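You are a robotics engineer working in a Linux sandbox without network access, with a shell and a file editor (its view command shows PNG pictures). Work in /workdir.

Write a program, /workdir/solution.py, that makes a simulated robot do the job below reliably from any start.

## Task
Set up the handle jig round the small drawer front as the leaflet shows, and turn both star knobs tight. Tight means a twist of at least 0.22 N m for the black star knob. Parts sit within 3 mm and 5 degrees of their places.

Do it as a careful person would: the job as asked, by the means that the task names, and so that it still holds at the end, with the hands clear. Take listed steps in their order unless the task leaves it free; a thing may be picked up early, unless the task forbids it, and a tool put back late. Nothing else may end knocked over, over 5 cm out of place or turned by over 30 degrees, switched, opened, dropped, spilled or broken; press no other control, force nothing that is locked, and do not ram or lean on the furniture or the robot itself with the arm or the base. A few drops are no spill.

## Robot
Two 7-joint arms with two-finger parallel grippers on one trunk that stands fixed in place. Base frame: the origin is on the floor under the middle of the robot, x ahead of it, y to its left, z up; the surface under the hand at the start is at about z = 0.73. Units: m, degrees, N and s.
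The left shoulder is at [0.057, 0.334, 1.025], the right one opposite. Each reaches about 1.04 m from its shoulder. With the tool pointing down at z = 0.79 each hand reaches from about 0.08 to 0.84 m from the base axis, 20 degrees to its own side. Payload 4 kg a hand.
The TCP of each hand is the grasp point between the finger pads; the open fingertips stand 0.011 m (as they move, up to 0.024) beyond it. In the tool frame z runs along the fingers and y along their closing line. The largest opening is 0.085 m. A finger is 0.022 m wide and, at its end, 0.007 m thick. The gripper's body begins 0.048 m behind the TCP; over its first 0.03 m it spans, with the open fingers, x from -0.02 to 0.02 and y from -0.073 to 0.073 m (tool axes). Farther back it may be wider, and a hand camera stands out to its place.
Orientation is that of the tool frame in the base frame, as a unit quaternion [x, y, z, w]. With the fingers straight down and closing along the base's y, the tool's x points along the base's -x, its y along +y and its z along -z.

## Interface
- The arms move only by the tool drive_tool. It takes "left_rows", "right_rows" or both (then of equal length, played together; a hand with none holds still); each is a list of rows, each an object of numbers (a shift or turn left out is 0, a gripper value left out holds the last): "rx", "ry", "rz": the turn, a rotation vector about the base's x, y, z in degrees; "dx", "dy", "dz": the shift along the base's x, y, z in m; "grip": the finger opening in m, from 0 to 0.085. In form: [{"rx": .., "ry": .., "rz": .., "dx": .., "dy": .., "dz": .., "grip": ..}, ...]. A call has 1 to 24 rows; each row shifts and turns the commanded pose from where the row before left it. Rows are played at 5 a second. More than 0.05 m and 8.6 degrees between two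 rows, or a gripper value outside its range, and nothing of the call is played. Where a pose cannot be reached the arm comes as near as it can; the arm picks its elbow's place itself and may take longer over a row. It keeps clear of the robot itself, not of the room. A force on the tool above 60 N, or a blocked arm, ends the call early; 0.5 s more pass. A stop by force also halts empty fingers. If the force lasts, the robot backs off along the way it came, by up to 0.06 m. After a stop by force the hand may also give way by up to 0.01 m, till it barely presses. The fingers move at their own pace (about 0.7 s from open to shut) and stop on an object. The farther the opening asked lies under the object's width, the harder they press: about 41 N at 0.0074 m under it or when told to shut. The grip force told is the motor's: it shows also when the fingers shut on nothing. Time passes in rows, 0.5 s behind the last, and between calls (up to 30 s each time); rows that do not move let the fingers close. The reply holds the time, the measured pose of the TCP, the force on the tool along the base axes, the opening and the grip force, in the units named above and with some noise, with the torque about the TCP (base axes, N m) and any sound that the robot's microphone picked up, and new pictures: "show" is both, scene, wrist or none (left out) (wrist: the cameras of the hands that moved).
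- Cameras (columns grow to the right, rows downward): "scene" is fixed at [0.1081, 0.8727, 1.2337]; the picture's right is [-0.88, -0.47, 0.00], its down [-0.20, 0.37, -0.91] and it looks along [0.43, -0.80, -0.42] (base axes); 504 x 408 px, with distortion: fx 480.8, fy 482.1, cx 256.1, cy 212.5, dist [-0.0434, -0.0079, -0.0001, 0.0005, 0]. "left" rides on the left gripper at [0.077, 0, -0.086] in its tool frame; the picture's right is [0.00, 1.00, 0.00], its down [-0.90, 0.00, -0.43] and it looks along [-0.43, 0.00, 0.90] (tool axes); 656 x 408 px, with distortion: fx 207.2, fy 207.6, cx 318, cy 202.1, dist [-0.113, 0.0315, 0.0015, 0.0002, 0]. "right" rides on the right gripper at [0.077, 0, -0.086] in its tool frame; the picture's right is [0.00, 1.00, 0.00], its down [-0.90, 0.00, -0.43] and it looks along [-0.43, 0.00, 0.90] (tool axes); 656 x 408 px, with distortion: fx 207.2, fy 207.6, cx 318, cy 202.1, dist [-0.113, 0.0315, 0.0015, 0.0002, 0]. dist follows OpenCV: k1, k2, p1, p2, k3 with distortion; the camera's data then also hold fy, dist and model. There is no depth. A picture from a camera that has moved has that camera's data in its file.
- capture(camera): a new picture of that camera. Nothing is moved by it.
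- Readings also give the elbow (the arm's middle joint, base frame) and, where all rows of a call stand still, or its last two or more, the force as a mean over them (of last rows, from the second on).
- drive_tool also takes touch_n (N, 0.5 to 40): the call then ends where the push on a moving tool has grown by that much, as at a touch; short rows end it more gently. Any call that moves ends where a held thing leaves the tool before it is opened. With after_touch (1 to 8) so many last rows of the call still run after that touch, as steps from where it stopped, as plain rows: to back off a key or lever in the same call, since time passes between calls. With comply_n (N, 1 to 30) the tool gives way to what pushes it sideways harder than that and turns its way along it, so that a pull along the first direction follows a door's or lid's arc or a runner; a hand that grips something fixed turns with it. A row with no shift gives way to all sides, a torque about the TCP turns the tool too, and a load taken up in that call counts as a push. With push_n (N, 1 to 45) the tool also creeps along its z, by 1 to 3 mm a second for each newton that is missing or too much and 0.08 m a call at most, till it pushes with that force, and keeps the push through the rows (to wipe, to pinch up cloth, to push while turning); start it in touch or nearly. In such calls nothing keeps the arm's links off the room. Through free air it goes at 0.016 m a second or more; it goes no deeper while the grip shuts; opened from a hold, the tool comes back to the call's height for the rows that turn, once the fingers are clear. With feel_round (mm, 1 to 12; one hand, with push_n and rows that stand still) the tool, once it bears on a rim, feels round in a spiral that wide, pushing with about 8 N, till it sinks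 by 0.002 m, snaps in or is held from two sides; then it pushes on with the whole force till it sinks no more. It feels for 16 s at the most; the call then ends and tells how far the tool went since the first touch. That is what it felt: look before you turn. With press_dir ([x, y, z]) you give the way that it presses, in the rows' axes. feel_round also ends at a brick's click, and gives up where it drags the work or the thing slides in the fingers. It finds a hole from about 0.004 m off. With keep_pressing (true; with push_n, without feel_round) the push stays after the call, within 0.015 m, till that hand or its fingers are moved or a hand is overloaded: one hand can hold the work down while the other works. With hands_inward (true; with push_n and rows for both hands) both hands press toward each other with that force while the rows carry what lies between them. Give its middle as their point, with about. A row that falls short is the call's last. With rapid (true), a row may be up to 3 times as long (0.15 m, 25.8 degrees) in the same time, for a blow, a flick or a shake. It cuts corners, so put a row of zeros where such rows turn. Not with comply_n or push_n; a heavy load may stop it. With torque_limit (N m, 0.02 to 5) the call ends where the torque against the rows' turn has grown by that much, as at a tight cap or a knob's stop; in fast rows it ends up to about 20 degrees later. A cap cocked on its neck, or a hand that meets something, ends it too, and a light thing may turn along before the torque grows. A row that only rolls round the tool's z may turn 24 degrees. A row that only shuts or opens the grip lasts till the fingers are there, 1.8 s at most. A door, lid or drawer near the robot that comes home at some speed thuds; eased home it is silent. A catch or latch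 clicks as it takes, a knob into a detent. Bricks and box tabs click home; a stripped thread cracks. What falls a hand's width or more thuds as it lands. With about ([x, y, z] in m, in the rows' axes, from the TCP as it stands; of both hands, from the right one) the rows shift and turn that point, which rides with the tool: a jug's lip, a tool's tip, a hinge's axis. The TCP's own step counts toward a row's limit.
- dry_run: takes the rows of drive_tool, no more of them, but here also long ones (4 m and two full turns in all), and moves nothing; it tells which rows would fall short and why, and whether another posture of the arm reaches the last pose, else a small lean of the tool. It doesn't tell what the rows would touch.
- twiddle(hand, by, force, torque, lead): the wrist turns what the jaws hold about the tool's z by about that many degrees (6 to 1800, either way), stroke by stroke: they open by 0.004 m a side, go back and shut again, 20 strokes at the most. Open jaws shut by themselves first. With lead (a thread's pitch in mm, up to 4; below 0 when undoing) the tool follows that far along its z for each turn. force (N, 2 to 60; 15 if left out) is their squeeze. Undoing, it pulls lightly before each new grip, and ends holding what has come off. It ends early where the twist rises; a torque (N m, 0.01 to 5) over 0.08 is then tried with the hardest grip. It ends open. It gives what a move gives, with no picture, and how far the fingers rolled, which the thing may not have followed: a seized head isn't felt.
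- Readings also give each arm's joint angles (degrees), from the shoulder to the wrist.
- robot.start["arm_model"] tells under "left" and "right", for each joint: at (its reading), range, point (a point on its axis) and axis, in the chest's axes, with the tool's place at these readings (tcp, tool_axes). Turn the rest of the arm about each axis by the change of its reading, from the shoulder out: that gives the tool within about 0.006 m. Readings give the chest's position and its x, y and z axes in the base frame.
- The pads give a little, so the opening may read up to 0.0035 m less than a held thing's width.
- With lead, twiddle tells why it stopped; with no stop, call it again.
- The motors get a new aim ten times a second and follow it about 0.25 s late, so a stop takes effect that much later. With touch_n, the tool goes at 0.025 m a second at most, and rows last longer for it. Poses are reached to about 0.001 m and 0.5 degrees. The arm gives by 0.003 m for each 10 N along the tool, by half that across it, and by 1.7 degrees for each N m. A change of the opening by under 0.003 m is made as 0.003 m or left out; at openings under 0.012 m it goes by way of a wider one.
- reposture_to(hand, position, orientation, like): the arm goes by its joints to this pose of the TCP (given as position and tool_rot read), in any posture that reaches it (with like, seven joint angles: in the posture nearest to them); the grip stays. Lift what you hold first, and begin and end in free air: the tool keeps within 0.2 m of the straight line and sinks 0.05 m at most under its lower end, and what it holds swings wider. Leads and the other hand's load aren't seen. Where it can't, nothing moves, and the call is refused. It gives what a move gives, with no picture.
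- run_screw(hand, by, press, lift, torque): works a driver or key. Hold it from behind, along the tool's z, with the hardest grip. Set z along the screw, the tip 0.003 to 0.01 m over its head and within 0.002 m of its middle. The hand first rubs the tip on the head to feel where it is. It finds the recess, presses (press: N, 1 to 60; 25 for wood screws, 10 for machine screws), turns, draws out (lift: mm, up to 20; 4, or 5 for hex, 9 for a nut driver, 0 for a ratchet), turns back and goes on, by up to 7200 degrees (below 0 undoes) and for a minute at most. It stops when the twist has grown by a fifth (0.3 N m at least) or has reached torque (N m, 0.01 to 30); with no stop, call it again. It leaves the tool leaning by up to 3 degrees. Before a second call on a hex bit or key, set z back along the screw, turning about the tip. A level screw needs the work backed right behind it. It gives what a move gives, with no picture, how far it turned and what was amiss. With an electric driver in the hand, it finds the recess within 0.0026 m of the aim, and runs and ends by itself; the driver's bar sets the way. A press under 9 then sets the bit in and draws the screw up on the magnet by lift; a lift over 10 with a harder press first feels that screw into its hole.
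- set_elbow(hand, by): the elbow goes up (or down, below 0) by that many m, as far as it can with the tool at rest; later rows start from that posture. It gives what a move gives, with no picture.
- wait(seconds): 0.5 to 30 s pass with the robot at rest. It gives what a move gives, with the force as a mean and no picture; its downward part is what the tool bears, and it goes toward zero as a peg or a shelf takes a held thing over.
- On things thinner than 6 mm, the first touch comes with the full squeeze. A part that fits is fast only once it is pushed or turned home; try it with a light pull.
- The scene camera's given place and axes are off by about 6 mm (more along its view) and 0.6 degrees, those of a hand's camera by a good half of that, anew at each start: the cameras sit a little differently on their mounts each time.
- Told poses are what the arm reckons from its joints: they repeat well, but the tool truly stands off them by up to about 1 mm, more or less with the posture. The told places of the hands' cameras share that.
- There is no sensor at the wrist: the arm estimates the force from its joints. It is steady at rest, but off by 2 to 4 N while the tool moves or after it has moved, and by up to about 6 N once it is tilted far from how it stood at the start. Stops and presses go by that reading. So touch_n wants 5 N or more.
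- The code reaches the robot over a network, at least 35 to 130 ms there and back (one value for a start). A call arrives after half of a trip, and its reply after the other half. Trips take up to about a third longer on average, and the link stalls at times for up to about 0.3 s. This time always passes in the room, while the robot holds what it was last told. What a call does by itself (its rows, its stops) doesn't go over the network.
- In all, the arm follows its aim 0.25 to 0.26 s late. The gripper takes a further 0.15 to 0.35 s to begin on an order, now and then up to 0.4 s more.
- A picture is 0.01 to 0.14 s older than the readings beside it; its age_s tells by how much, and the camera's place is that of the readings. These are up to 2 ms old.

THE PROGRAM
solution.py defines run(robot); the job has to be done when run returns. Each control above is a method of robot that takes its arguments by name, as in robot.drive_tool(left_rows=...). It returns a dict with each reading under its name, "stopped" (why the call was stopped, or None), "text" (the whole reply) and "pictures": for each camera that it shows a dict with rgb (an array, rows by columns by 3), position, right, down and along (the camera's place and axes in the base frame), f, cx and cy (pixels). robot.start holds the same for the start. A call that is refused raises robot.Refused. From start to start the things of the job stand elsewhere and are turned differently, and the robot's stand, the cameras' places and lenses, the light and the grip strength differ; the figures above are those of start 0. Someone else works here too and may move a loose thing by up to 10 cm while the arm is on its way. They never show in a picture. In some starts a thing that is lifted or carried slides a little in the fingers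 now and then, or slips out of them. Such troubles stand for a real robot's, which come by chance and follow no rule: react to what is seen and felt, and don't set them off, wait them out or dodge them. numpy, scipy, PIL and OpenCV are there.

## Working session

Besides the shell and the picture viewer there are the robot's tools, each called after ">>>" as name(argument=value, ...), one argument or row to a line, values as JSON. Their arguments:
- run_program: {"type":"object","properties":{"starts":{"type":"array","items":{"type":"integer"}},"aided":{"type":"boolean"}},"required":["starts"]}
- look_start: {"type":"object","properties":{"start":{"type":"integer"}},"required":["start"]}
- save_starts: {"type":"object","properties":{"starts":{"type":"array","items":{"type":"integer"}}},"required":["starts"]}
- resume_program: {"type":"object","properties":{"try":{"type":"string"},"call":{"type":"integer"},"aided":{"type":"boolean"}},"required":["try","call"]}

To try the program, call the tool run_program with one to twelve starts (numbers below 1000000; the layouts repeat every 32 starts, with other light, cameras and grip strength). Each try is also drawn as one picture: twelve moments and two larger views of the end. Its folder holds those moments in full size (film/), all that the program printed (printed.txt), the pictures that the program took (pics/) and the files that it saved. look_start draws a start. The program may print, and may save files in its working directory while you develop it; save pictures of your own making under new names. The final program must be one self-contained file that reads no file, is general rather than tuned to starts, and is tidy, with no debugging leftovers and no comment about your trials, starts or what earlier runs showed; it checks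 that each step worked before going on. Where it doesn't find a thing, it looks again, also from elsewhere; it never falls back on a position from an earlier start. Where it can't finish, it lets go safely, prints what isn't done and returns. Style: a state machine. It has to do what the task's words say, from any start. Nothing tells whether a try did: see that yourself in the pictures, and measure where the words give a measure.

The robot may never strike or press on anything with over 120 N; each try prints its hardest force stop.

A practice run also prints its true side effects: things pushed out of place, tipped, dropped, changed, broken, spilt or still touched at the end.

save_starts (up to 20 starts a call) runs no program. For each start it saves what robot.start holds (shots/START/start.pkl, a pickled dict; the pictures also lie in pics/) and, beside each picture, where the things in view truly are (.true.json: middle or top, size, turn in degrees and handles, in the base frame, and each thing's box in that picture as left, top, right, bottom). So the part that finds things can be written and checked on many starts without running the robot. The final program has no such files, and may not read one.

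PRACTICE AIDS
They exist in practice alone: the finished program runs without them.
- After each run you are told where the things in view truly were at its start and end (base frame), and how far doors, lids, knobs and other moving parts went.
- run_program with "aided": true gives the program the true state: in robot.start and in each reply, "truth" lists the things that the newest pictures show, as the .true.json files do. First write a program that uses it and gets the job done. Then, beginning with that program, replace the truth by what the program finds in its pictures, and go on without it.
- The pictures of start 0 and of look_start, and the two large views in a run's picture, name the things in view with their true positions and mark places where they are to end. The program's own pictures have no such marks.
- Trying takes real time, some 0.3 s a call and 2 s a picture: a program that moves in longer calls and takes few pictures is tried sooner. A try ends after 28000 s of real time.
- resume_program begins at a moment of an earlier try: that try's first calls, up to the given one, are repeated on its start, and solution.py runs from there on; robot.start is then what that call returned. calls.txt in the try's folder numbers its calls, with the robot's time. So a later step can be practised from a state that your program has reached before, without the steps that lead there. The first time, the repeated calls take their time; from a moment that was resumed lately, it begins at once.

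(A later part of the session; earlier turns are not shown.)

```bash
cd /workdir && mkdir -p dev && cat > dev/truth.py <<'E'
import json
def load(i):
    seen={}
    for c in ['scene','right','left']:
        for t in json.load(open(f'/workdir/shots/{i}/pics/000_{c}.true.json'))['things']:
            seen[(t['name'],tuple(t['centre']))]=t
    return [seen[k] for k in sorted(seen)]
E
python3 - <<'E'
import sys; sys.path.insert(0,'/workdir/dev')
from truth import load
ab={'black drill bush':'kb','black star knob':'K','brass dog':'d','dowelled fence':'F','red guide bar':'BAR','silver drill bush':'sb','small drawer front':'DR','spacer block':'sp','thick washer':'w'}
for i in list(range(35))+[37]:
    T=load(i)
    s=[]
    for t in T:
        a=ab.get(t['name'],t['name'])
        if i<16 and not t['tilt']: continue
        if i>=16 and a in('d','sb','kb','K','sp') and not t['tilt'] and i<32: continue
        s.append(f"{a}{t['centre']}y{t['yaw']:.0f}"+(f" TILT{t['tilt']}" if t['tilt'] else ''))
    print(i,len(T),'; '.join(s))
E
```

```text
0 16 
1 16 
2 16 kb[0.539, 0.223, 0.741]y17 TILT180
3 16 
4 16 sb[0.487, 0.131, 0.74]y-89 TILT90
5 16 d[0.67, 0.418, 0.74]y-172 TILT83; sb[0.483, 0.248, 0.741]y112 TILT180
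6 16 kb[0.687, -0.001, 0.74]y88 TILT90
7 16 
8 16 d[0.531, 0.16, 0.747]y13 TILT6
9 16 
10 16 
11 16 
12 16 
13 16 
14 16 
15 16 
16 16 F[0.41, -0.083, 0.746]y-119; BAR[0.712, 0.093, 0.746]y95; DR[0.524, -0.193, 0.739]y-91; w[0.735, 0.295, 0.766]y-90; w[0.735, 0.355, 0.766]y-90
17 16 F[0.749, -0.344, 0.746]y-41; BAR[0.725, 0.06, 0.746]y-90; sb[0.525, 0.257, 0.741]y29 TILT180; DR[0.532, -0.212, 0.739]y-88; w[0.735, 0.295, 0.766]y-90; w[0.735, 0.355, 0.766]y-90
18 16 F[0.563, -0.414, 0.746]y-38; BAR[0.775, 0.01, 0.746]y-90; DR[0.484, -0.284, 0.739]y-8; w[0.785, 0.245, 0.766]y-90; w[0.785, 0.305, 0.766]y-90
19 16 F[0.603, -0.21, 0.749]y-90; BAR[0.731, 0.093, 0.746]y-89; sb[0.504, 0.22, 0.741]y1 TILT180; DR[0.462, -0.223, 0.739]y48; w[0.735, 0.295, 0.766]y-90; w[0.735, 0.355, 0.766]y-90
20 16 d[0.639, 0.146, 0.74]y28 TILT83; F[0.665, -0.432, 0.746]y175; BAR[0.447, -0.066, 0.736]y-96; sb[0.679, 0.353, 0.74]y-160 TILT90; DR[0.454, -0.309, 0.739]y43; w[0.735, 0.195, 0.766]y-90; w[0.735, 0.255, 0.766]y-90
21 16 F[0.378, -0.097, 0.746]y51; BAR[0.725, -0.04, 0.746]y-90; DR[0.388, -0.332, 0.739]y-175; w[0.735, 0.195, 0.766]y-90; w[0.735, 0.255, 0.766]y-90
22 16 F[0.603, -0.26, 0.749]y-90; BAR[0.725, 0.01, 0.746]y-90; DR[0.521, -0.284, 0.739]y-89; w[0.735, 0.245, 0.766]y-90; w[0.735, 0.305, 0.766]y-90
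23 16 F[0.603, -0.26, 0.749]y-90; BAR[0.725, 0.01, 0.746]y-90; DR[0.43, -0.281, 0.739]y30; w[0.735, 0.245, 0.766]y-90; w[0.735, 0.305, 0.766]y-90
24 16 F[0.603, -0.31, 0.749]y-90; BAR[0.725, 0.0, 0.746]y99; DR[0.518, -0.321, 0.739]y-87; w[0.735, 0.195, 0.766]y-90; w[0.735, 0.255, 0.766]y-90
25 16 F[0.641, -0.389, 0.746]y32; BAR[0.725, 0.01, 0.746]y-90; DR[0.372, -0.245, 0.739]y68; w[0.735, 0.245, 0.766]y-90; w[0.735, 0.305, 0.766]y-90
26 16 F[0.402, -0.044, 0.746]y-72; BAR[0.725, 0.06, 0.746]y-90; DR[0.509, -0.227, 0.739]y-76; w[0.735, 0.295, 0.766]y-90; w[0.735, 0.355, 0.766]y-90
27 16 kb[0.693, 0.437, 0.741]y95 TILT180; F[0.641, -0.34, 0.746]y139; BAR[0.725, 0.06, 0.746]y-90; DR[0.369, -0.186, 0.739]y-107; w[0.735, 0.295, 0.766]y-90; w[0.735, 0.355, 0.766]y-90
28 16 d[0.683, 0.29, 0.747]y11 TILT2; F[0.603, -0.31, 0.749]y-90; BAR[0.725, -0.04, 0.746]y-90; DR[0.397, -0.271, 0.739]y-35; w[0.735, 0.195, 0.766]y-90; w[0.735, 0.255, 0.766]y-90
29 16 F[0.677, -0.2, 0.746]y77; BAR[0.725, 0.06, 0.746]y-90; DR[0.541, -0.192, 0.739]y-89; w[0.735, 0.295, 0.766]y-90; w[0.735, 0.355, 0.766]y-90
30 16 F[0.422, -0.14, 0.746]y69; BAR[0.725, 0.06, 0.746]y-90; DR[0.538, -0.207, 0.739]y-85; w[0.735, 0.295, 0.766]y-90; w[0.735, 0.355, 0.766]y-90
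31 16 kb[0.467, -0.046, 0.74]y86 TILT90; F[0.654, -0.256, 0.746]y68; BAR[0.725, -0.04, 0.746]y-90; DR[0.541, -0.36, 0.739]y-83; w[0.735, 0.195, 0.766]y-90; w[0.735, 0.255, 0.766]y-90
32 16 kb[0.431, 0.27, 0.741]y-174; K[0.681, -0.138, 0.74]y97; K[0.802, -0.255, 0.74]y76; d[0.355, 0.353, 0.747]y-34; d[0.433, 0.217, 0.747]y97; d[0.434, 0.057, 0.747]y-116; d[0.747, 0.405, 0.747]y-141; F[0.603, -0.21, 0.749]y-90; BAR[0.725, 0.06, 0.746]y-90; sb[0.455, 0.179, 0.741]y7; sb[0.456, 0.318, 0.741]y78; DR[0.46, -0.165, 0.739]y-166; sp[0.751, -0.136, 0.739]y-57; sp[0.806, -0.317, 0.739]y66; w[0.735, 0.295, 0.766]y-90; w[0.735, 0.355, 0.766]y-90
33 16 kb[0.512, 0.253, 0.741]y-110; K[0.721, -0.338, 0.74]y-160; K[0.798, -0.178, 0.74]y110; d[0.391, 0.378, 0.747]y-42; d[0.43, 0.305, 0.747]y155; d[0.432, 0.107, 0.747]y30; d[0.444, 0.171, 0.747]y6; F[0.472, -0.047, 0.746]y89; BAR[0.725, 0.06, 0.746]y-90; sb[0.474, 0.398, 0.741]y-49; sb[0.617, 0.259, 0.741]y6; DR[0.389, -0.257, 0.739]y178; sp[0.454, -0.17, 0.739]y132; sp[0.722, -0.189, 0.739]y-119; w[0.735, 0.295, 0.766]y-90; w[0.735, 0.355, 0.766]y-90
34 16 kb[0.539, 0.223, 0.741]y17 TILT180; K[0.669, -0.169, 0.74]y102; K[0.817, -0.221, 0.74]y-138; d[0.388, 0.258, 0.747]y1; d[0.39, 0.366, 0.747]y91; d[0.481, 0.205, 0.747]y127; d[0.497, 0.141, 0.747]y173; F[0.422, -0.106, 0.746]y151; BAR[0.725, 0.06, 0.746]y-90; sb[0.673, 0.133, 0.741]y146; sb[0.792, 0.353, 0.741]y143; DR[0.523, -0.26, 0.739]y-83; sp[0.43, 0.098, 0.739]y128; sp[0.755, -0.313, 0.739]y1; w[0.735, 0.295, 0.766]y-90; w[0.735, 0.355, 0.766]y-90
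37 16 kb[0.452, 0.382, 0.741]y53; K[0.661, -0.117, 0.74]y96; K[0.717, -0.296, 0.74]y29; d[0.412, 0.049, 0.747]y-111; d[0.507, -0.023, 0.747]y155; d[0.67, 0.418, 0.74]y-172 TILT83; d[0.68, 0.151, 0.747]y-3; F[0.651, -0.307, 0.746]y95; BAR[0.725, 0.06, 0.746]y-90; sb[0.483, 0.248, 0.741]y112 TILT180; sb[0.487, 0.434, 0.741]y-123; DR[0.434, -0.188, 0.739]y-32; sp[0.535, -0.352, 0.739]y30; sp[0.716, -0.375, 0.739]y-96; w[0.735, 0.295, 0.766]y-90; w[0.735, 0.355, 0.766]y-90
```

```bash
cd /workdir && cat > dev/cam.py <<'E'
import numpy as np, cv2, json, pickle
def loadpic(path):
    d=json.load(open(path[:-4]+'.json'))
    d={k:(np.array(v,float) if isinstance(v,list) else v) for k,v in d.items()}
    d['rgb']=cv2.imread(path)[:,:,::-1].copy()
    return d
def K(p): return np.array([[p['f'],0,p['cx']],[0,p['fy'],p['cy']],[0,0,1.]])
def Rm(p): return np.array([p['right'],p['down'],p['along']])
def proj(p,X):
    X=np.asarray(X,float); c=(X-p['position'])@Rm(p).T
    x=c[...,0]/c[...,2]; y=c[...,1]/c[...,2]
    k1,k2,p1,p2,k3=p['dist']; r2=x*x+y*y
    s=1+k1*r2+k2*r2*r2+k3*r2**3
    xd=x*s+2*p1*x*y+p2*(r2+2*x*x); yd=y*s+p1*(r2+2*y*y)+2*p2*x*y
    return np.stack([p['f']*xd+p['cx'],p['fy']*yd+p['cy']],-1)
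def ray(p,uv):
    uv=np.asarray(uv,float)
    n=cv2.undistortPointsIter(uv.reshape(-1,1,2),K(p),np.array(p['dist']),None,None,(3,50,1e-9)).reshape(-1,2)
    d=np.c_[n,np.ones(len(n))]@Rm(p)
    return (d/np.linalg.norm(d,axis=1,keepdims=True)).reshape(uv.shape[:-1]+(3,))
def onplane(p,uv,z):
    d=ray(p,uv); t=(z-p['position'][2])/d[...,2]
    return p['position']+d*t[...,None]
def tri(ps,uvs):
    A=np.zeros((3,3));b=np.zeros(3)
    for p,uv in zip(ps,uvs):
        d=ray(p,np.array(uv,float)); M=np.eye(3)-np.outer(d,d); A+=M; b+=M@p['position']
    return np.linalg.solve(A,b)
def ortho(p,x0,x1,y0,y1,z,res):
    xs=np.arange(x1,x0,-res); ys=np.arange(y1,y0,-res)
    X,Y=np.meshgrid(xs,ys,indexing='ij')
    uv=proj(p,np.stack([X,Y,np.full_like(X,z)],-1)).astype(np.float32)
    return cv2.remap(p['rgb'],uv[...,0],uv[...,1],cv2.INTER_CUBIC)
def save(n,rgb,s=1):
    if s!=1: rgb=cv2.resize(rgb,None,fx=s,fy=s,interpolation=cv2.INTER_CUBIC)
    cv2.imwrite('/workdir/v/'+n+'.png',np.ascontiguousarray(rgb[:,:,::-1]))
E
python3 - <<'E'
import sys; sys.path.insert(0,'/workdir/dev')
from cam import *
p=loadpic('/workdir/shots/0/pics/000_scene.png')
print(onplane(p,np.array([[288,602],[560,452],[145,552]])/2.5,0.73))
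a=onplane(p,np.array([288,602])/2.5,0.73)
for uv,y in (([127,283],a[1]),([445,207],onplane(p,np.array([560,452])/2.5,0.73)[1])):
    d=ray(p,np.array(uv)/2.5); t=(y-p['position'][1])/d[1]; print(p['position']+t*d)
p=loadpic('/workdir/shots/0/pics/000_right.png')
save('o',ortho(p,0.25,0.95,-0.5,0.6,0.75,0.001))
E
```

```text
[[ 0.83222857  0.19183077  0.73      ]
 [ 0.81445884 -0.23947542  0.73      ]
 [ 1.0285036   0.18154494  0.73      ]]
[0.97297268 0.19183077 1.00105117]
[ 0.95895833 -0.23947542  0.99951612]
```

View /workdir/v/o.png

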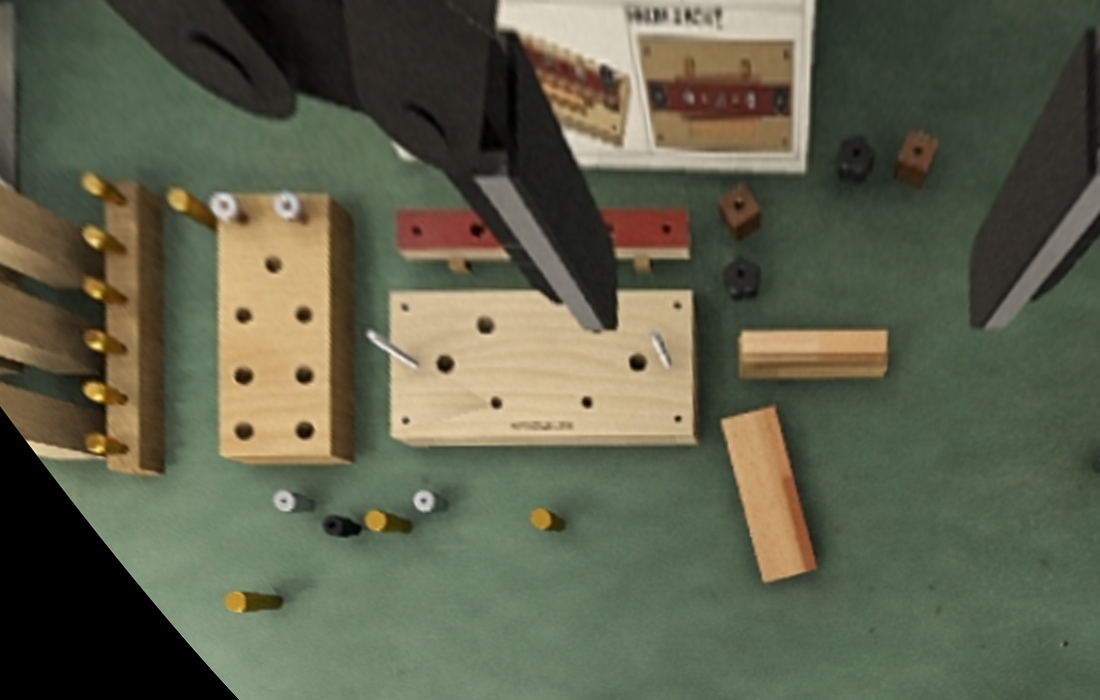

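```bash
cd /workdir && cat > dev/mot.py <<'E'
import numpy as np, time
from scipy.spatial.transform import Rotation as Rot
DOWN=Rot.from_quat([0,1,0,0])
def ori(yaw=0,pitch=0,roll=0):
    # pitch>0: fingers swing to the tool's -x side (ahead at yaw 0)
    return Rot.from_euler('z',yaw,degrees=True)*Rot.from_euler('y',-pitch,degrees=True)*Rot.from_euler('x',roll,degrees=True)*DOWN
class Arm:
    def __init__(s,robot,h):
        s.r=robot; s.h=h; s.last=robot.start
    @property
    def p(s): return np.array(s.last[s.h+'_position'])
    @property
    def R(s): return Rot.from_quat(s.last[s.h+'_tool_rot'])
    def rows(s,rows,**k):
        s.last=s.r.drive_tool(**{s.h+'_rows':rows},**k); return s.last
    def go(s,p=None,R=None,grip=None,step=0.045,astep=8.,**k):
        p=s.p if p is None else np.array(p,float); R=s.R if R is None else R
        d=p-s.p; rv=(R*s.R.inv()).as_rotvec(degrees=True)
        n=int(max(1,np.ceil(np.linalg.norm(d)/step),np.ceil(np.linalg.norm(rv)/astep)))
        row=dict(zip(['dx','dy','dz','rx','ry','rz'],map(float,np.r_[d,rv]/n)))
        if grip is not None: row['grip']=grip
        while n>0:
            m=min(n,24); n-=m
            kk=dict(k)
            if n: kk.pop('show',None)
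            r=s.rows([row]*m,**kk)
            if r['stopped']: print('STOP',r['stopped']); break
        e=np.linalg.norm(s.p-p)
        if e>0.002: print('short',s.h,np.round(p,3),np.round(s.p,3))
        return r
    def cam(s,c,R,**k):
        return s.go(np.array(c)-R.apply([0.077,0,-0.086]),R,**k)
E
cat dev/mot.py > solution.py; cat >> solution.py <<'E'
def run(robot):
    Rr=Arm(robot,'right'); L=Arm(robot,'left')
    r=L.go([0.45,0.45,1.05]); print(r['text']); print(r.keys())
    n=np.array([-0.88,0,0.475]); up=np.array([0.475,0,0.88])
    R=ori(0,50)
    r=Rr.go([0.55,0,1.0],R,show='wrist'); print(r['text'])
    for u in (0.30,0.21,0.12):
        for y in (0.15,0.05,-0.05,-0.15):
            c=np.array([0.80,y,0.73])+up*u+n*0.15
            if u<0.15: R=ori(0,35)
            r=Rr.cam(c,R,show='wrist'); print(u,y,Rr.p,r['t'])
    Rr.go([0.5,-0.1,1.0],ori(),show='both')
E
```

```text
(no output)
```

>>> run_program(
  starts=[0],
  aided=true,
)

```text
start 0: the program ran to its end; ended at 29 s after 15 calls; force stops 0; side effects: none; picture: runs/004_start0/film.png
truly, at the start (base frame, m): brass dog middle [0.433, 0.217, 0.747], turned 97.0 degrees; brass dog middle [0.355, 0.353, 0.747], turned -34.0 degrees; brass dog middle [0.746, 0.406, 0.747], turned -141.0 degrees; brass dog middle [0.434, 0.057, 0.747], turned -116.0 degrees; silver drill bush middle [0.456, 0.318, 0.741], turned 78.0 degrees; silver drill bush middle [0.455, 0.179, 0.741], turned 7.0 degrees; black drill bush middle [0.431, 0.27, 0.741], turned -174.0 degrees; small drawer front middle [0.46, -0.165, 0.739], turned -166.0 degrees; dowelled fence middle [0.603, -0.21, 0.749], turned -90.0 degrees; red guide bar middle [0.725, 0.06, 0.746], turned -90.0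 degrees; spacer block middle [0.806, -0.317, 0.739], turned 66.0 degrees; thick washer middle [0.735, 0.355, 0.766], turned -90.0 degrees; spacer block middle [0.751, -0.136, 0.739], turned -57.0 degrees; thick washer middle [0.735, 0.295, 0.766], turned -90.0 degrees; black star knob middle [0.681, -0.138, 0.74], turned 97.0 degrees; black star knob middle [0.802, -0.254, 0.74], turned 76.0 degrees
truly, at the end (base frame, m): brass dog middle [0.433, 0.217, 0.747], turned 97.0 degrees; brass dog middle [0.355, 0.353, 0.747], turned -34.0 degrees; brass dog middle [0.746, 0.406, 0.747], turned -141.0 degrees; brass dog middle [0.434, 0.057, 0.747], turned -116.0 degrees; silver drill bush middle [0.456, 0.318, 0.741], turned 78.0 degrees; silver drill bush middle [0.455, 0.179, 0.741], turned 7.0 degrees; black drill bush middle [0.431, 0.27, 0.741], turned -174.0 degrees; small drawer front middle [0.46, -0.165, 0.739], turned -166.0 degrees; dowelled fence middle [0.603, -0.21, 0.749], turned -90.0 degrees; red guide bar middle [0.725, 0.06, 0.746], turned -90.0 degrees; spacer block middle [0.806, -0.317, 0.739], turned 66.0 degrees; thick washer middle [0.735, 0.355, 0.766], turned -90.0 degrees; spacer block middle [0.751, -0.136, 0.739], turned -57.0 degrees; thick washer middle [0.735, 0.295, 0.766], turned -90.0 degrees; black star knob middle [0.681, -0.138, 0.74], turned 97.0 degrees; black star knob middle [0.802, -0.254, 0.74], turned 76.0 degrees
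r_gap: 0.0851
left_grip_force: 0.1
left_joint angles: [-63.2, 31.0, -74.8, 87.8, 30.0, 84.0, 167.3]
left_elbow: [0.146, 0.5231, 1.3891]
right_position: [0.4238, -0.1798, 1.0681]
right_tool_rot: [0.0, 1.0, 0.001, 0.001]
right_contact_force: [-1.1, 0.7, 0.1]
right_moment: [0.0, -0.19, 0.09]
right_finger_gap: 0.0851
right_grip_force: 0.1
right_joint angles: [-13.0, 16.9, -47.3, 88.1, 12.5, 80.3, 144.9]
right_elbow: [0.1729, -0.364, 1.429]
left joints allow a turn about the tool's z of: [40.0, -360.0]
chest position: [0.0, -0.0001, 1.0249]
chest axes: [[1.0, 0.0, 0.0], [0.0, 1.0, 0.0], [0.0, 0.0, 1.0]]
dict_keys(['stopped', 'text', 't', 'left_position', 'left_tool_rot', 'left_contact_force', 'left_moment', 'left_finger_gap', 'left_grip_force', 'left_joint angles', 'left_elbow', 'right_position', 'right_tool_rot', 'right_contact_force', 'right_moment', 'right_finger_gap', 'right_grip_force', 'right_joint angles', 'right_elbow', "left joints allow a turn about the tool's z of", 'chest position', 'chest axes', 'truth', 'pictures'])
t: 4.3
left_position: [0.4507, 0.4493, 1.0498]
left_tool_rot: [-0.001, 1.0, 0.0, 0.001]
left_contact_force: [0.7, -0.6, -0.6]
left_moment: [0.1, 0.22, 0.02]
left_finger_gap: 0.0851
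left_grip_force: 0.1
left_joint angles: [-63.2, 31.0, -74.8, 87.9, 30.0, 84.0, 167.3]
left_elbow: [0.146, 0.5231, 1.3891]
right_position: [0.5495, 0.0006, 0.9999]
right_tool_rot: [0.0, 0.907, -0.002, 0.42]
right_contact_force: [-0.6, 2.6, 0.4]
right_moment: [-0.33, -0.18, -0.12]
right_finger_gap: 0.0851
right_grip_force: 0.1
right_joint angles: [49.1, 25.4, -4.7, 105.4, 74.4, 41.4, 70.9]
right_elbow: [0.1823, -0.197, 1.4051]
right joints allow a turn about the tool's z of: [320.0, -100.0]
chest position: [0.0, -0.0001, 1.0249]
chest axes: [[1.0, 0.0, 0.0], [0.0, 1.0, 0.0], [0.0, 0.0, 1.0]]
short right [0.926 0.15  1.069] [0.84  0.114 1.053]
0.3 0.15 [0.8396 0.1145 1.053 ] 7.2
short right [0.926 0.05  1.069] [0.848 0.106 1.055]
0.3 0.05 [0.8477 0.1063 1.0547] 8.3
0.3 -0.05 [ 0.9255 -0.049   1.069 ] 9.8
0.3 -0.15 [ 0.9262 -0.151   1.069 ] 11.8
short right [0.883 0.15  0.99 ] [0.896 0.053 1.015]
0.21 0.15 [0.8957 0.0531 1.0151] 13.9
0.21 0.05 [0.883  0.0485 0.9889] 15.8
0.21 -0.05 [ 0.8827 -0.0488  0.9907] 17.1
0.21 -0.15 [ 0.8832 -0.1505  0.9892] 18.4
short right [0.837 0.15  0.881] [0.846 0.084 0.905]
0.12 0.15 [0.8464 0.0841 0.9051] 21.7
0.12 0.05 [0.8368 0.0501 0.8801] 22.9
0.12 -0.05 [ 0.8379 -0.0508  0.8804] 24.3
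0.12 -0.15 [ 0.8377 -0.1492  0.8802] 26.2
```

```bash
cd /workdir && ls runs/004_start0 runs/004_start0/* | head -80; cat runs/004_start0/calls.txt | cut -c1-200; python3 - <<'E'
import sys,glob; sys.path.insert(0,'/workdir/dev')
from cam import *
fs=sorted(glob.glob('/workdir/runs/004_start0/pics/*right.png'))
ims=[loadpic(f)['rgb'][::-1,::-1] for f in fs][2:14]
save('o',np.vstack([np.hstack(ims[i*3:i*3+3]) for i in range(4)]))
E
```

```text
runs/004_start0/calls.txt
runs/004_start0/film.png
runs/004_start0/printed.txt
runs/004_start0/solution.py

runs/004_start0:
calls.txt
film
film.png
pics
printed.txt
solution.py

runs/004_start0/film:
00_0s.png
01_0s.png
02_7s.png
03_7s.png
04_14s.png
05_14s.png
06_22s.png
07_22s.png
08_29s.png
09_29s.png
10_29s.png
11_29s.png

runs/004_start0/pics:
000_left.json
000_left.png
000_right.json
000_right.png
000_scene.json
000_scene.png
002_right.json
002_right.png
003_right.json
003_right.png
005_right.json
005_right.png
006_right.json
006_right.png
007_right.json
007_right.png
008_right.json
008_right.png
010_right.json
010_right.png
011_right.json
011_right.png
012_right.json
012_right.png
013_right.json
013_right.png
015_right.json
015_right.png
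016_right.json
016_right.png
017_right.json
017_right.png
018_right.json
018_right.png
018_scene.json
018_scene.png
1 2.1 s drive_tool
2 4.3 s drive_tool
3 7.2 s drive_tool
4 8.3 s drive_tool
5 9.8 s drive_tool
6 11.8 s drive_tool
7 13.9 s drive_tool
8 15.8 s drive_tool
9 17.1 s drive_tool
10 18.4 s drive_tool
11 21.7 s drive_tool
12 22.9 s drive_tool
13 24.3 s drive_tool
14 26.2 s drive_tool
15 28.6 s drive_tool
```

View /workdir/v/o.png

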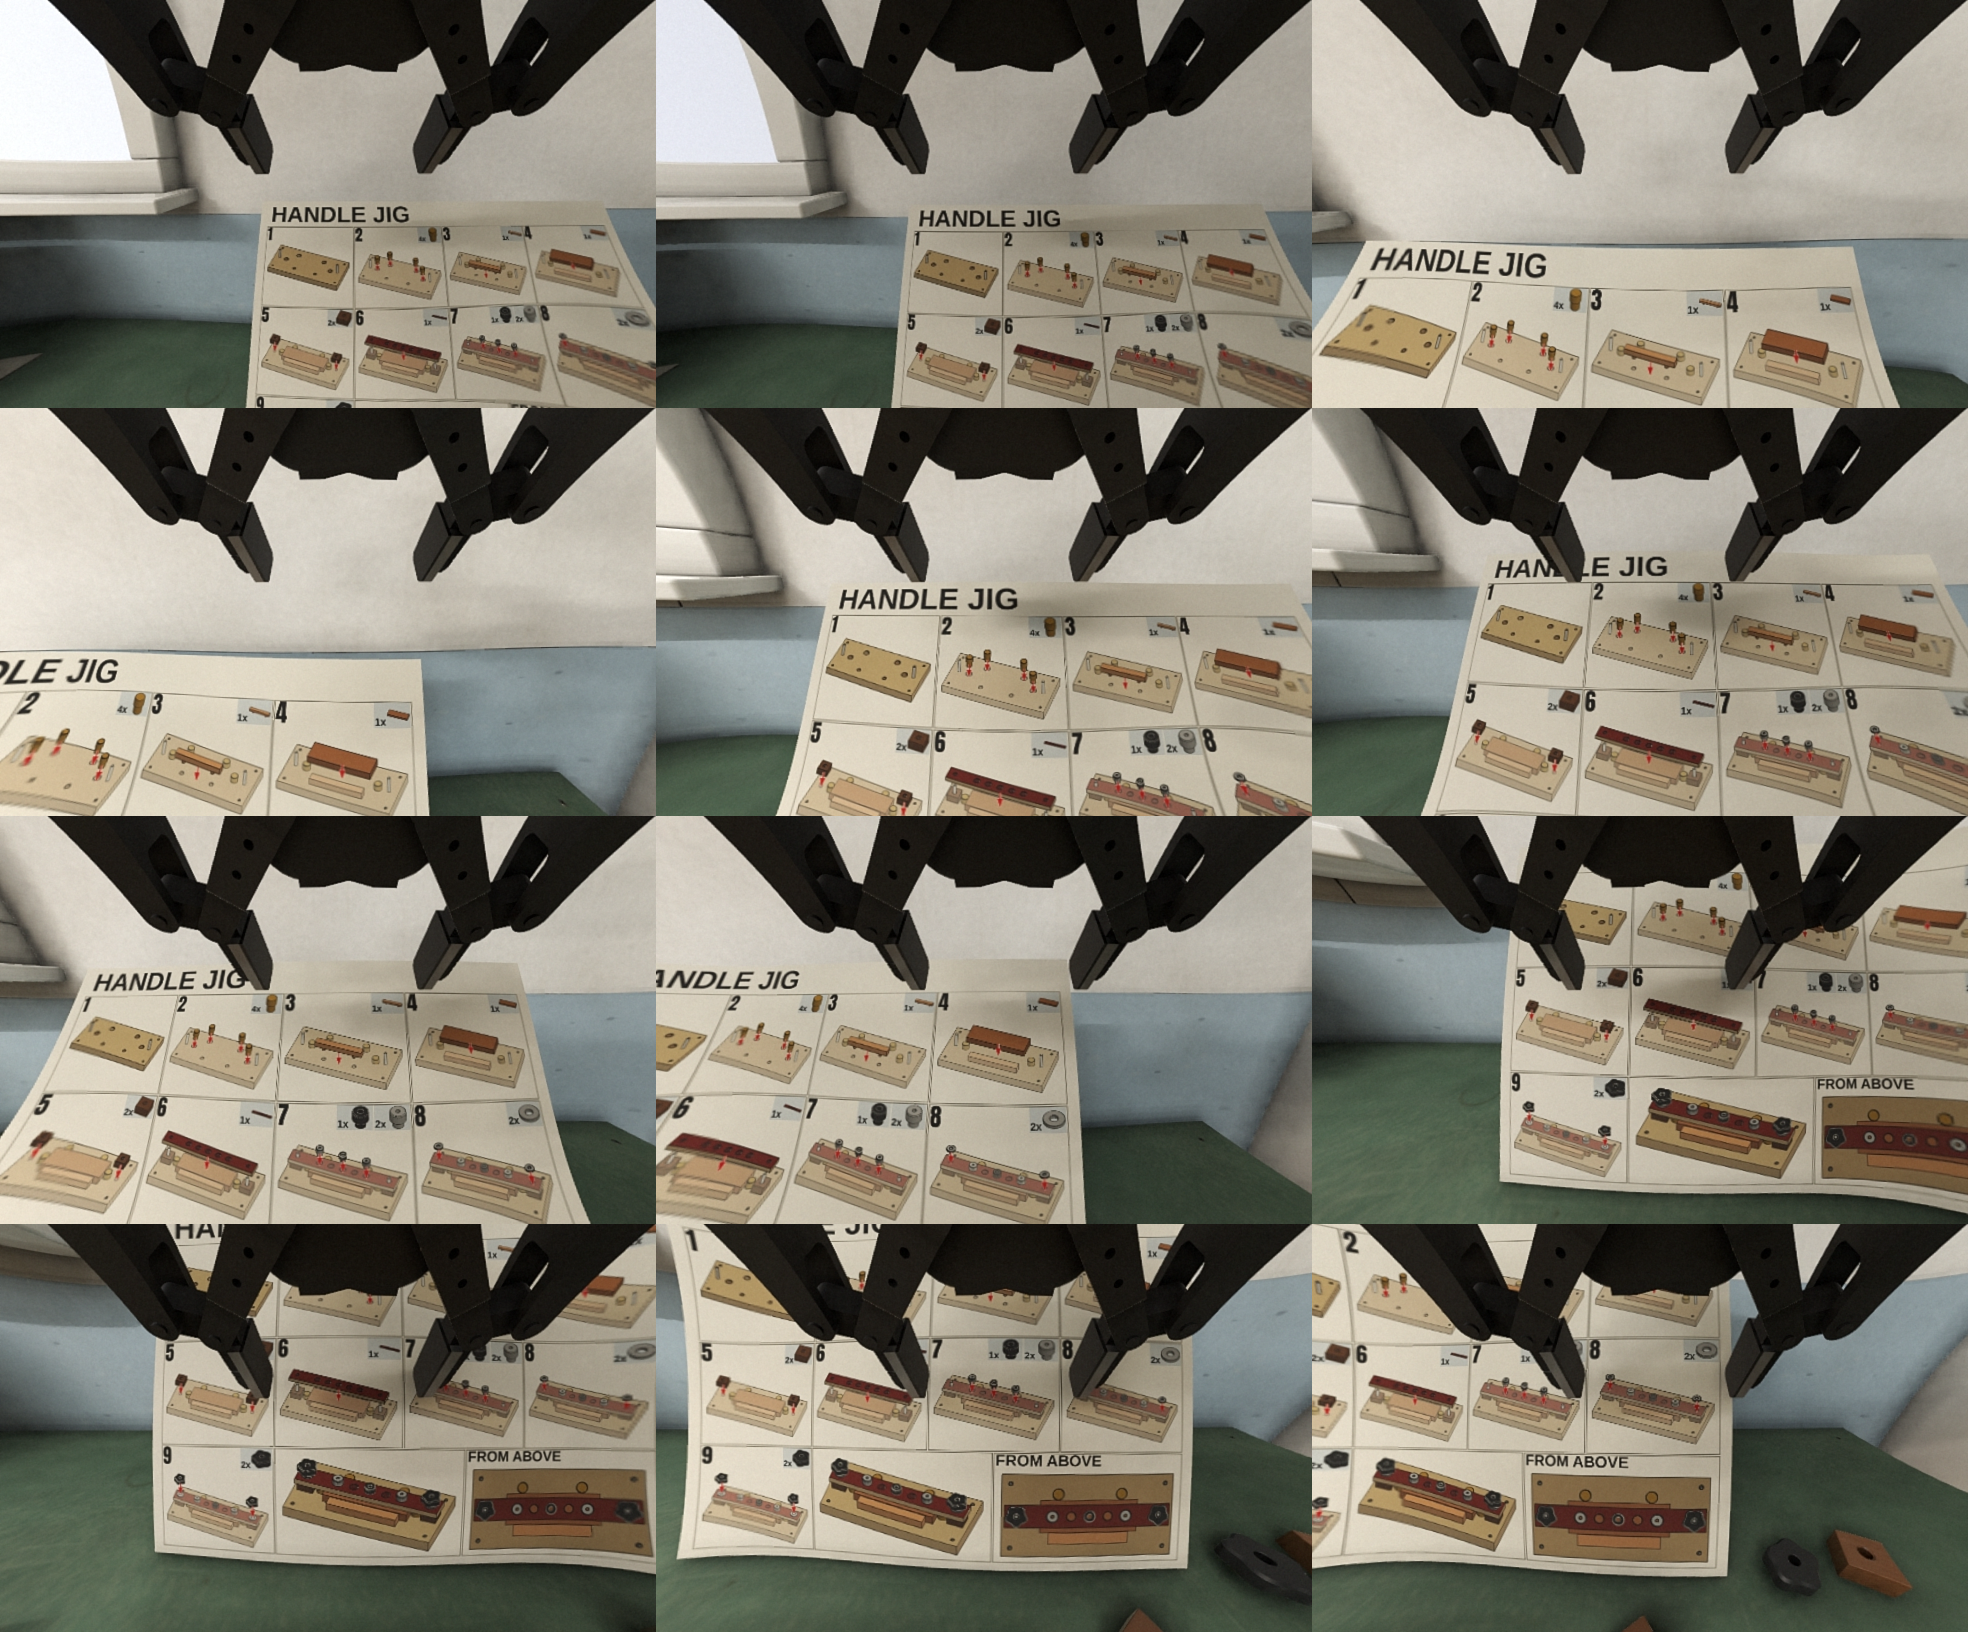

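```bash
cd /workdir && python3 - <<'E'
import sys,glob; sys.path.insert(0,'/workdir/dev')
from cam import *
fs=sorted(glob.glob('/workdir/runs/004_start0/pics/*right.png'))
ims=[loadpic(f)['rgb'][::-1,::-1] for f in fs][2:14]
a=ims[6][170:408,40:600]; b=ims[10][110:350,20:580]
save('o',np.vstack([a,b]),3.3)
E
```

```text
(no output)
```

View /workdir/v/o.png

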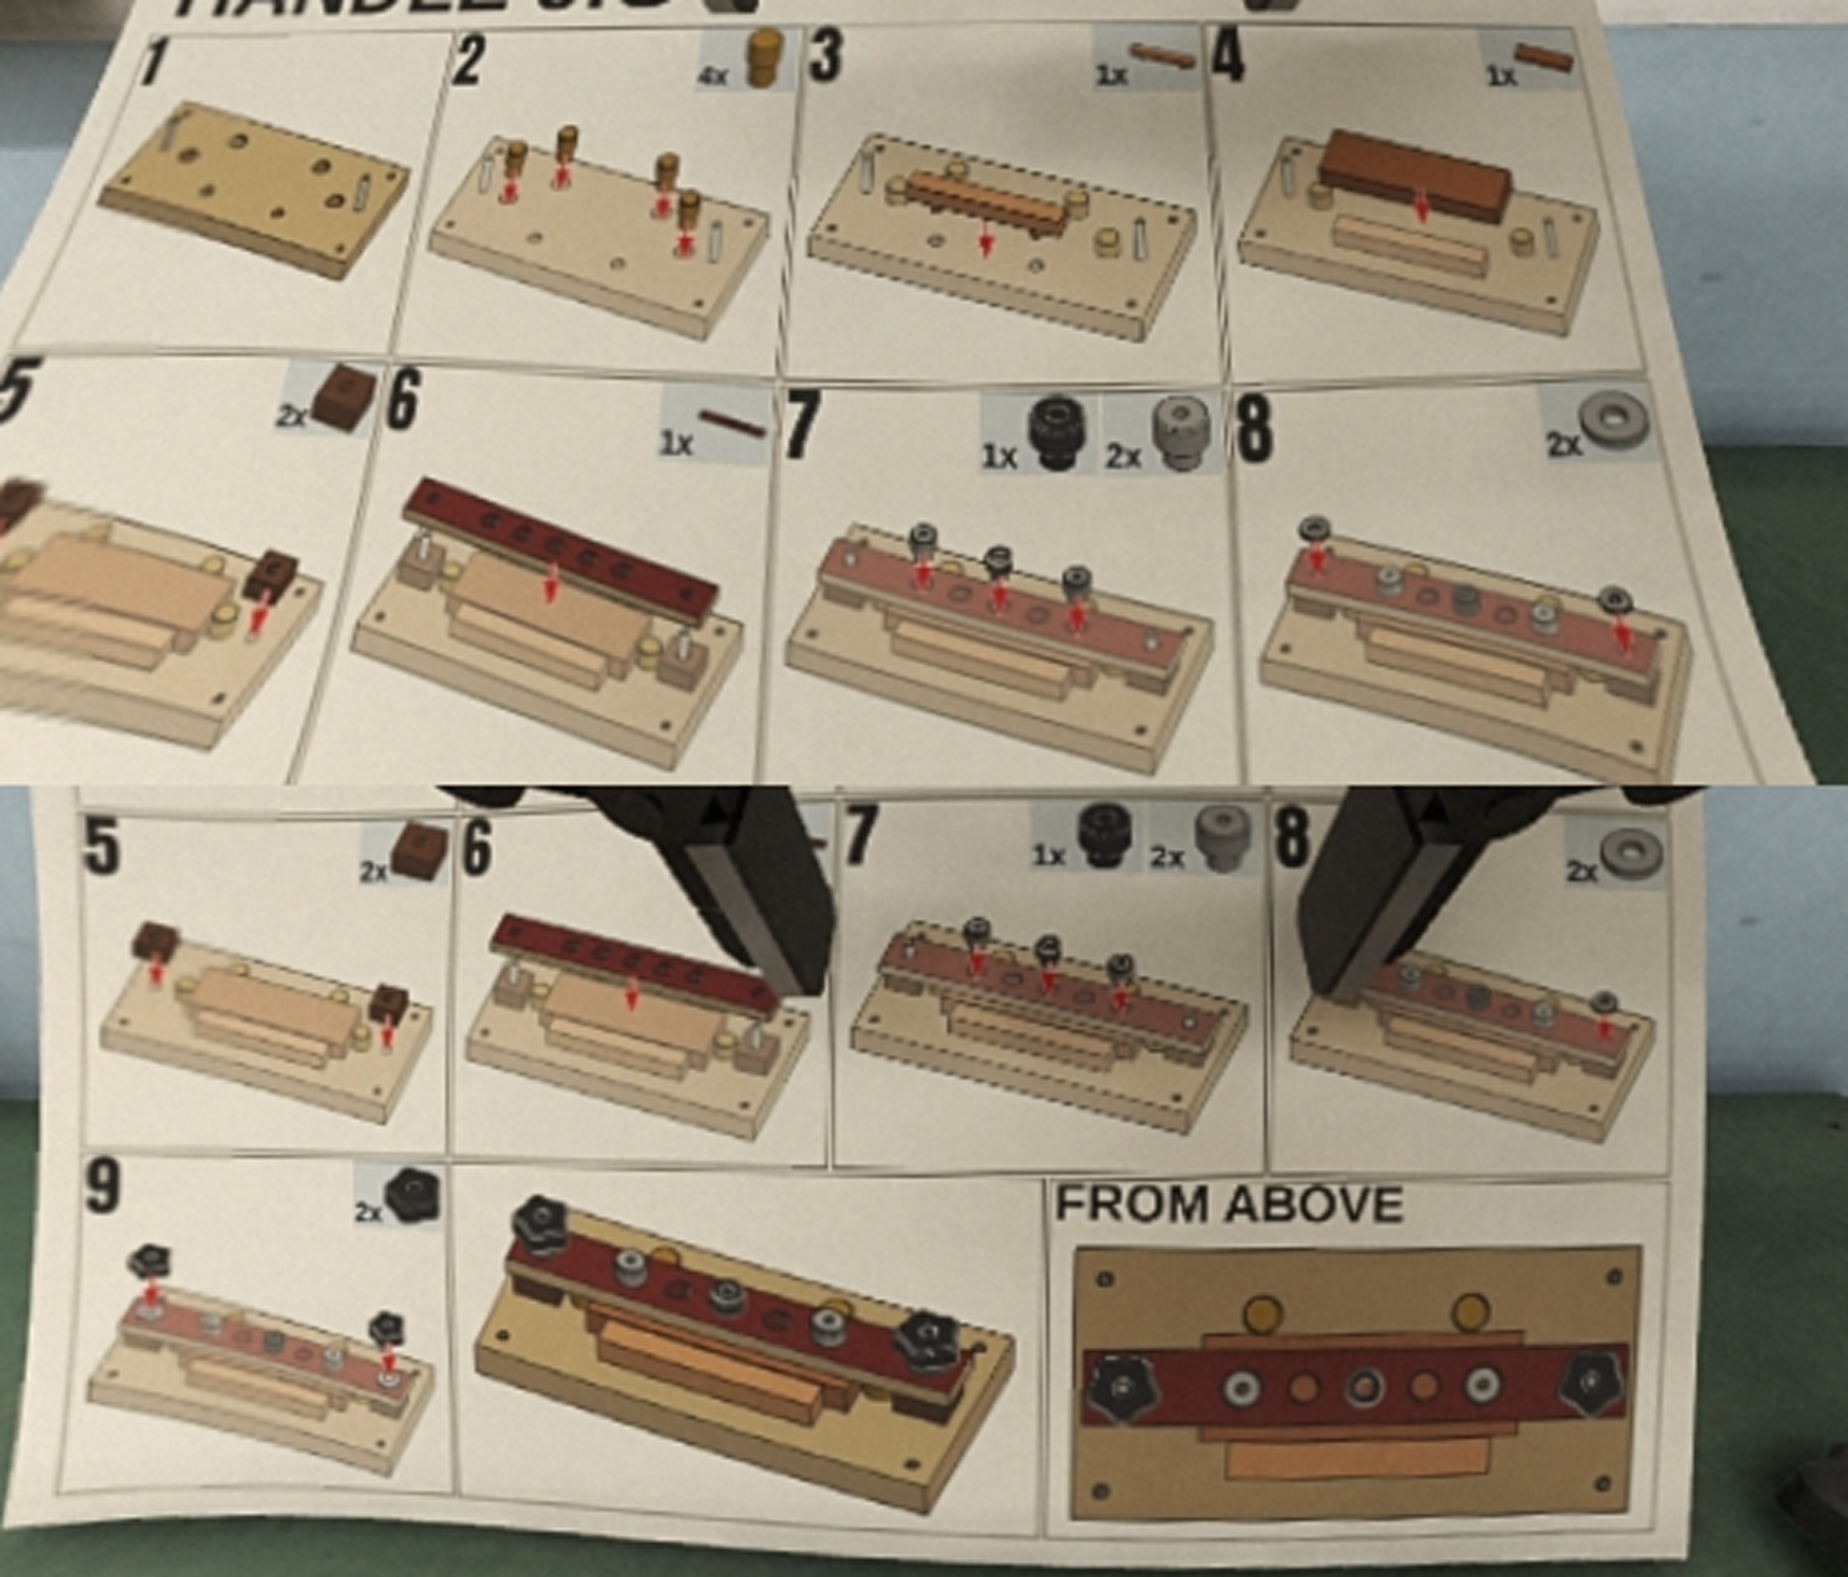

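View /workdir/runs/004_start0/film.png

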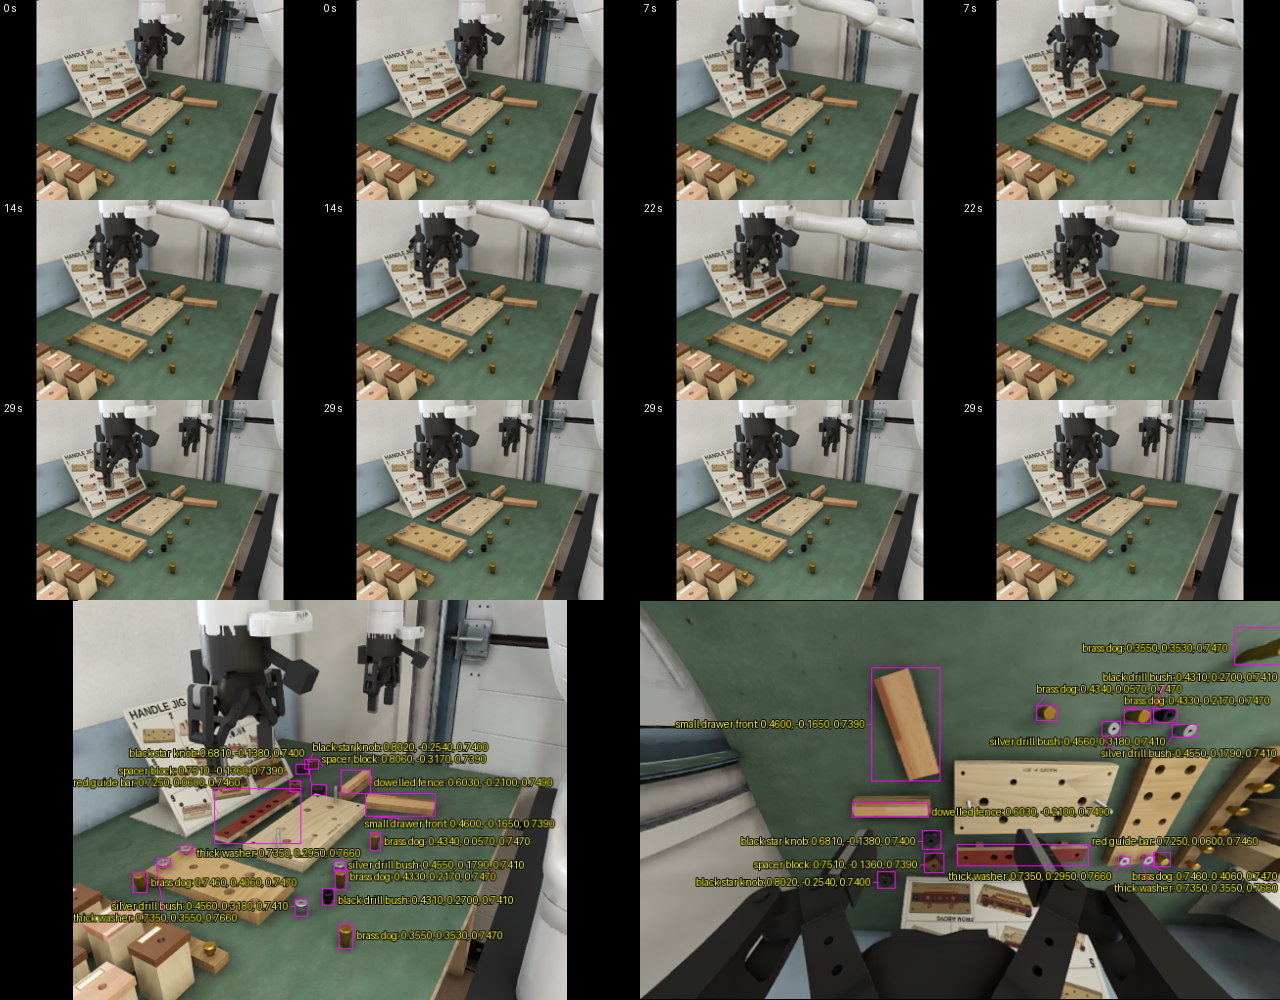

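```bash
cd /workdir && cat dev/mot.py > solution.py; cat >> solution.py <<'E'
import pickle
LOG=[]
def snap(a,tag):
    r=a.r.capture(camera=a.h)
    if not LOG: print(r.keys(), r['text'])
    LOG.append(dict(tag=tag,hand=a.h,pic=r['pictures'][a.h],p=a.p,q=a.R.as_quat(),j=a.last[a.h+'_joint angles']))
def run(robot):
    Rr=Arm(robot,'right'); L=Arm(robot,'left')
    L.go([0.40,0.45,1.0])
    # base views, right hand
    for p,yaw,pitch in [((0.6,0.0,0.88),0,0),((0.62,0.03,0.83),0,0),((0.6,-0.06,0.82),0,0),((0.58,0.03,0.86),45,0),((0.58,0.0,0.86),90,0),((0.58,0.04,0.86),135,0),((0.58,0.04,0.86),180,0)]:
        r=Rr.go(p,ori(yaw,pitch)); snap(Rr,'base'); print(yaw,r['right_joint angles'],r.get("right joints allow a turn about the tool's z of"))
    Rr.go((0.6,-0.1,0.86),ori(90,0))
    for p,yaw,pitch in [((0.6,-0.21,0.80),0,0),((0.60,-0.21,0.82),0,25),((0.70,-0.14,0.80),0,0),((0.68,-0.14,0.80),0,30),((0.48,-0.165,0.82),0,0),((0.72,-0.04,0.82),0,0)]:
        r=Rr.go(p,ori(yaw,pitch)); snap(Rr,'partsR')
    Rr.go((0.4,-0.4,1.0),ori())
    L.last=Rr.last
    for p,yaw,pitch in [((0.46,0.25,0.80),0,0),((0.45,0.20,0.80),0,30),((0.45,0.29,0.80),0,30),((0.73,0.325,0.81),0,0),((0.72,0.325,0.82),0,30),((0.6,0.185,0.82),0,0),((0.6,0.185,0.83),0,30),((0.72,0.12,0.83),0,0),((0.6,0.08,0.86),0,0),((0.6,0.1,0.86),-45,0),((0.6,0.1,0.86),-90,0)]:
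        r=L.go(p,ori(yaw,pitch)); snap(L,'partsL'); print(yaw,r['left_joint angles'],r.get("left joints allow a turn about the tool's z of"))
    print(robot.dry_run(left_rows=[dict(dx=0.3)]))
    pickle.dump(LOG,open('log.pkl','wb'))
E
```

```text
(no output)
```

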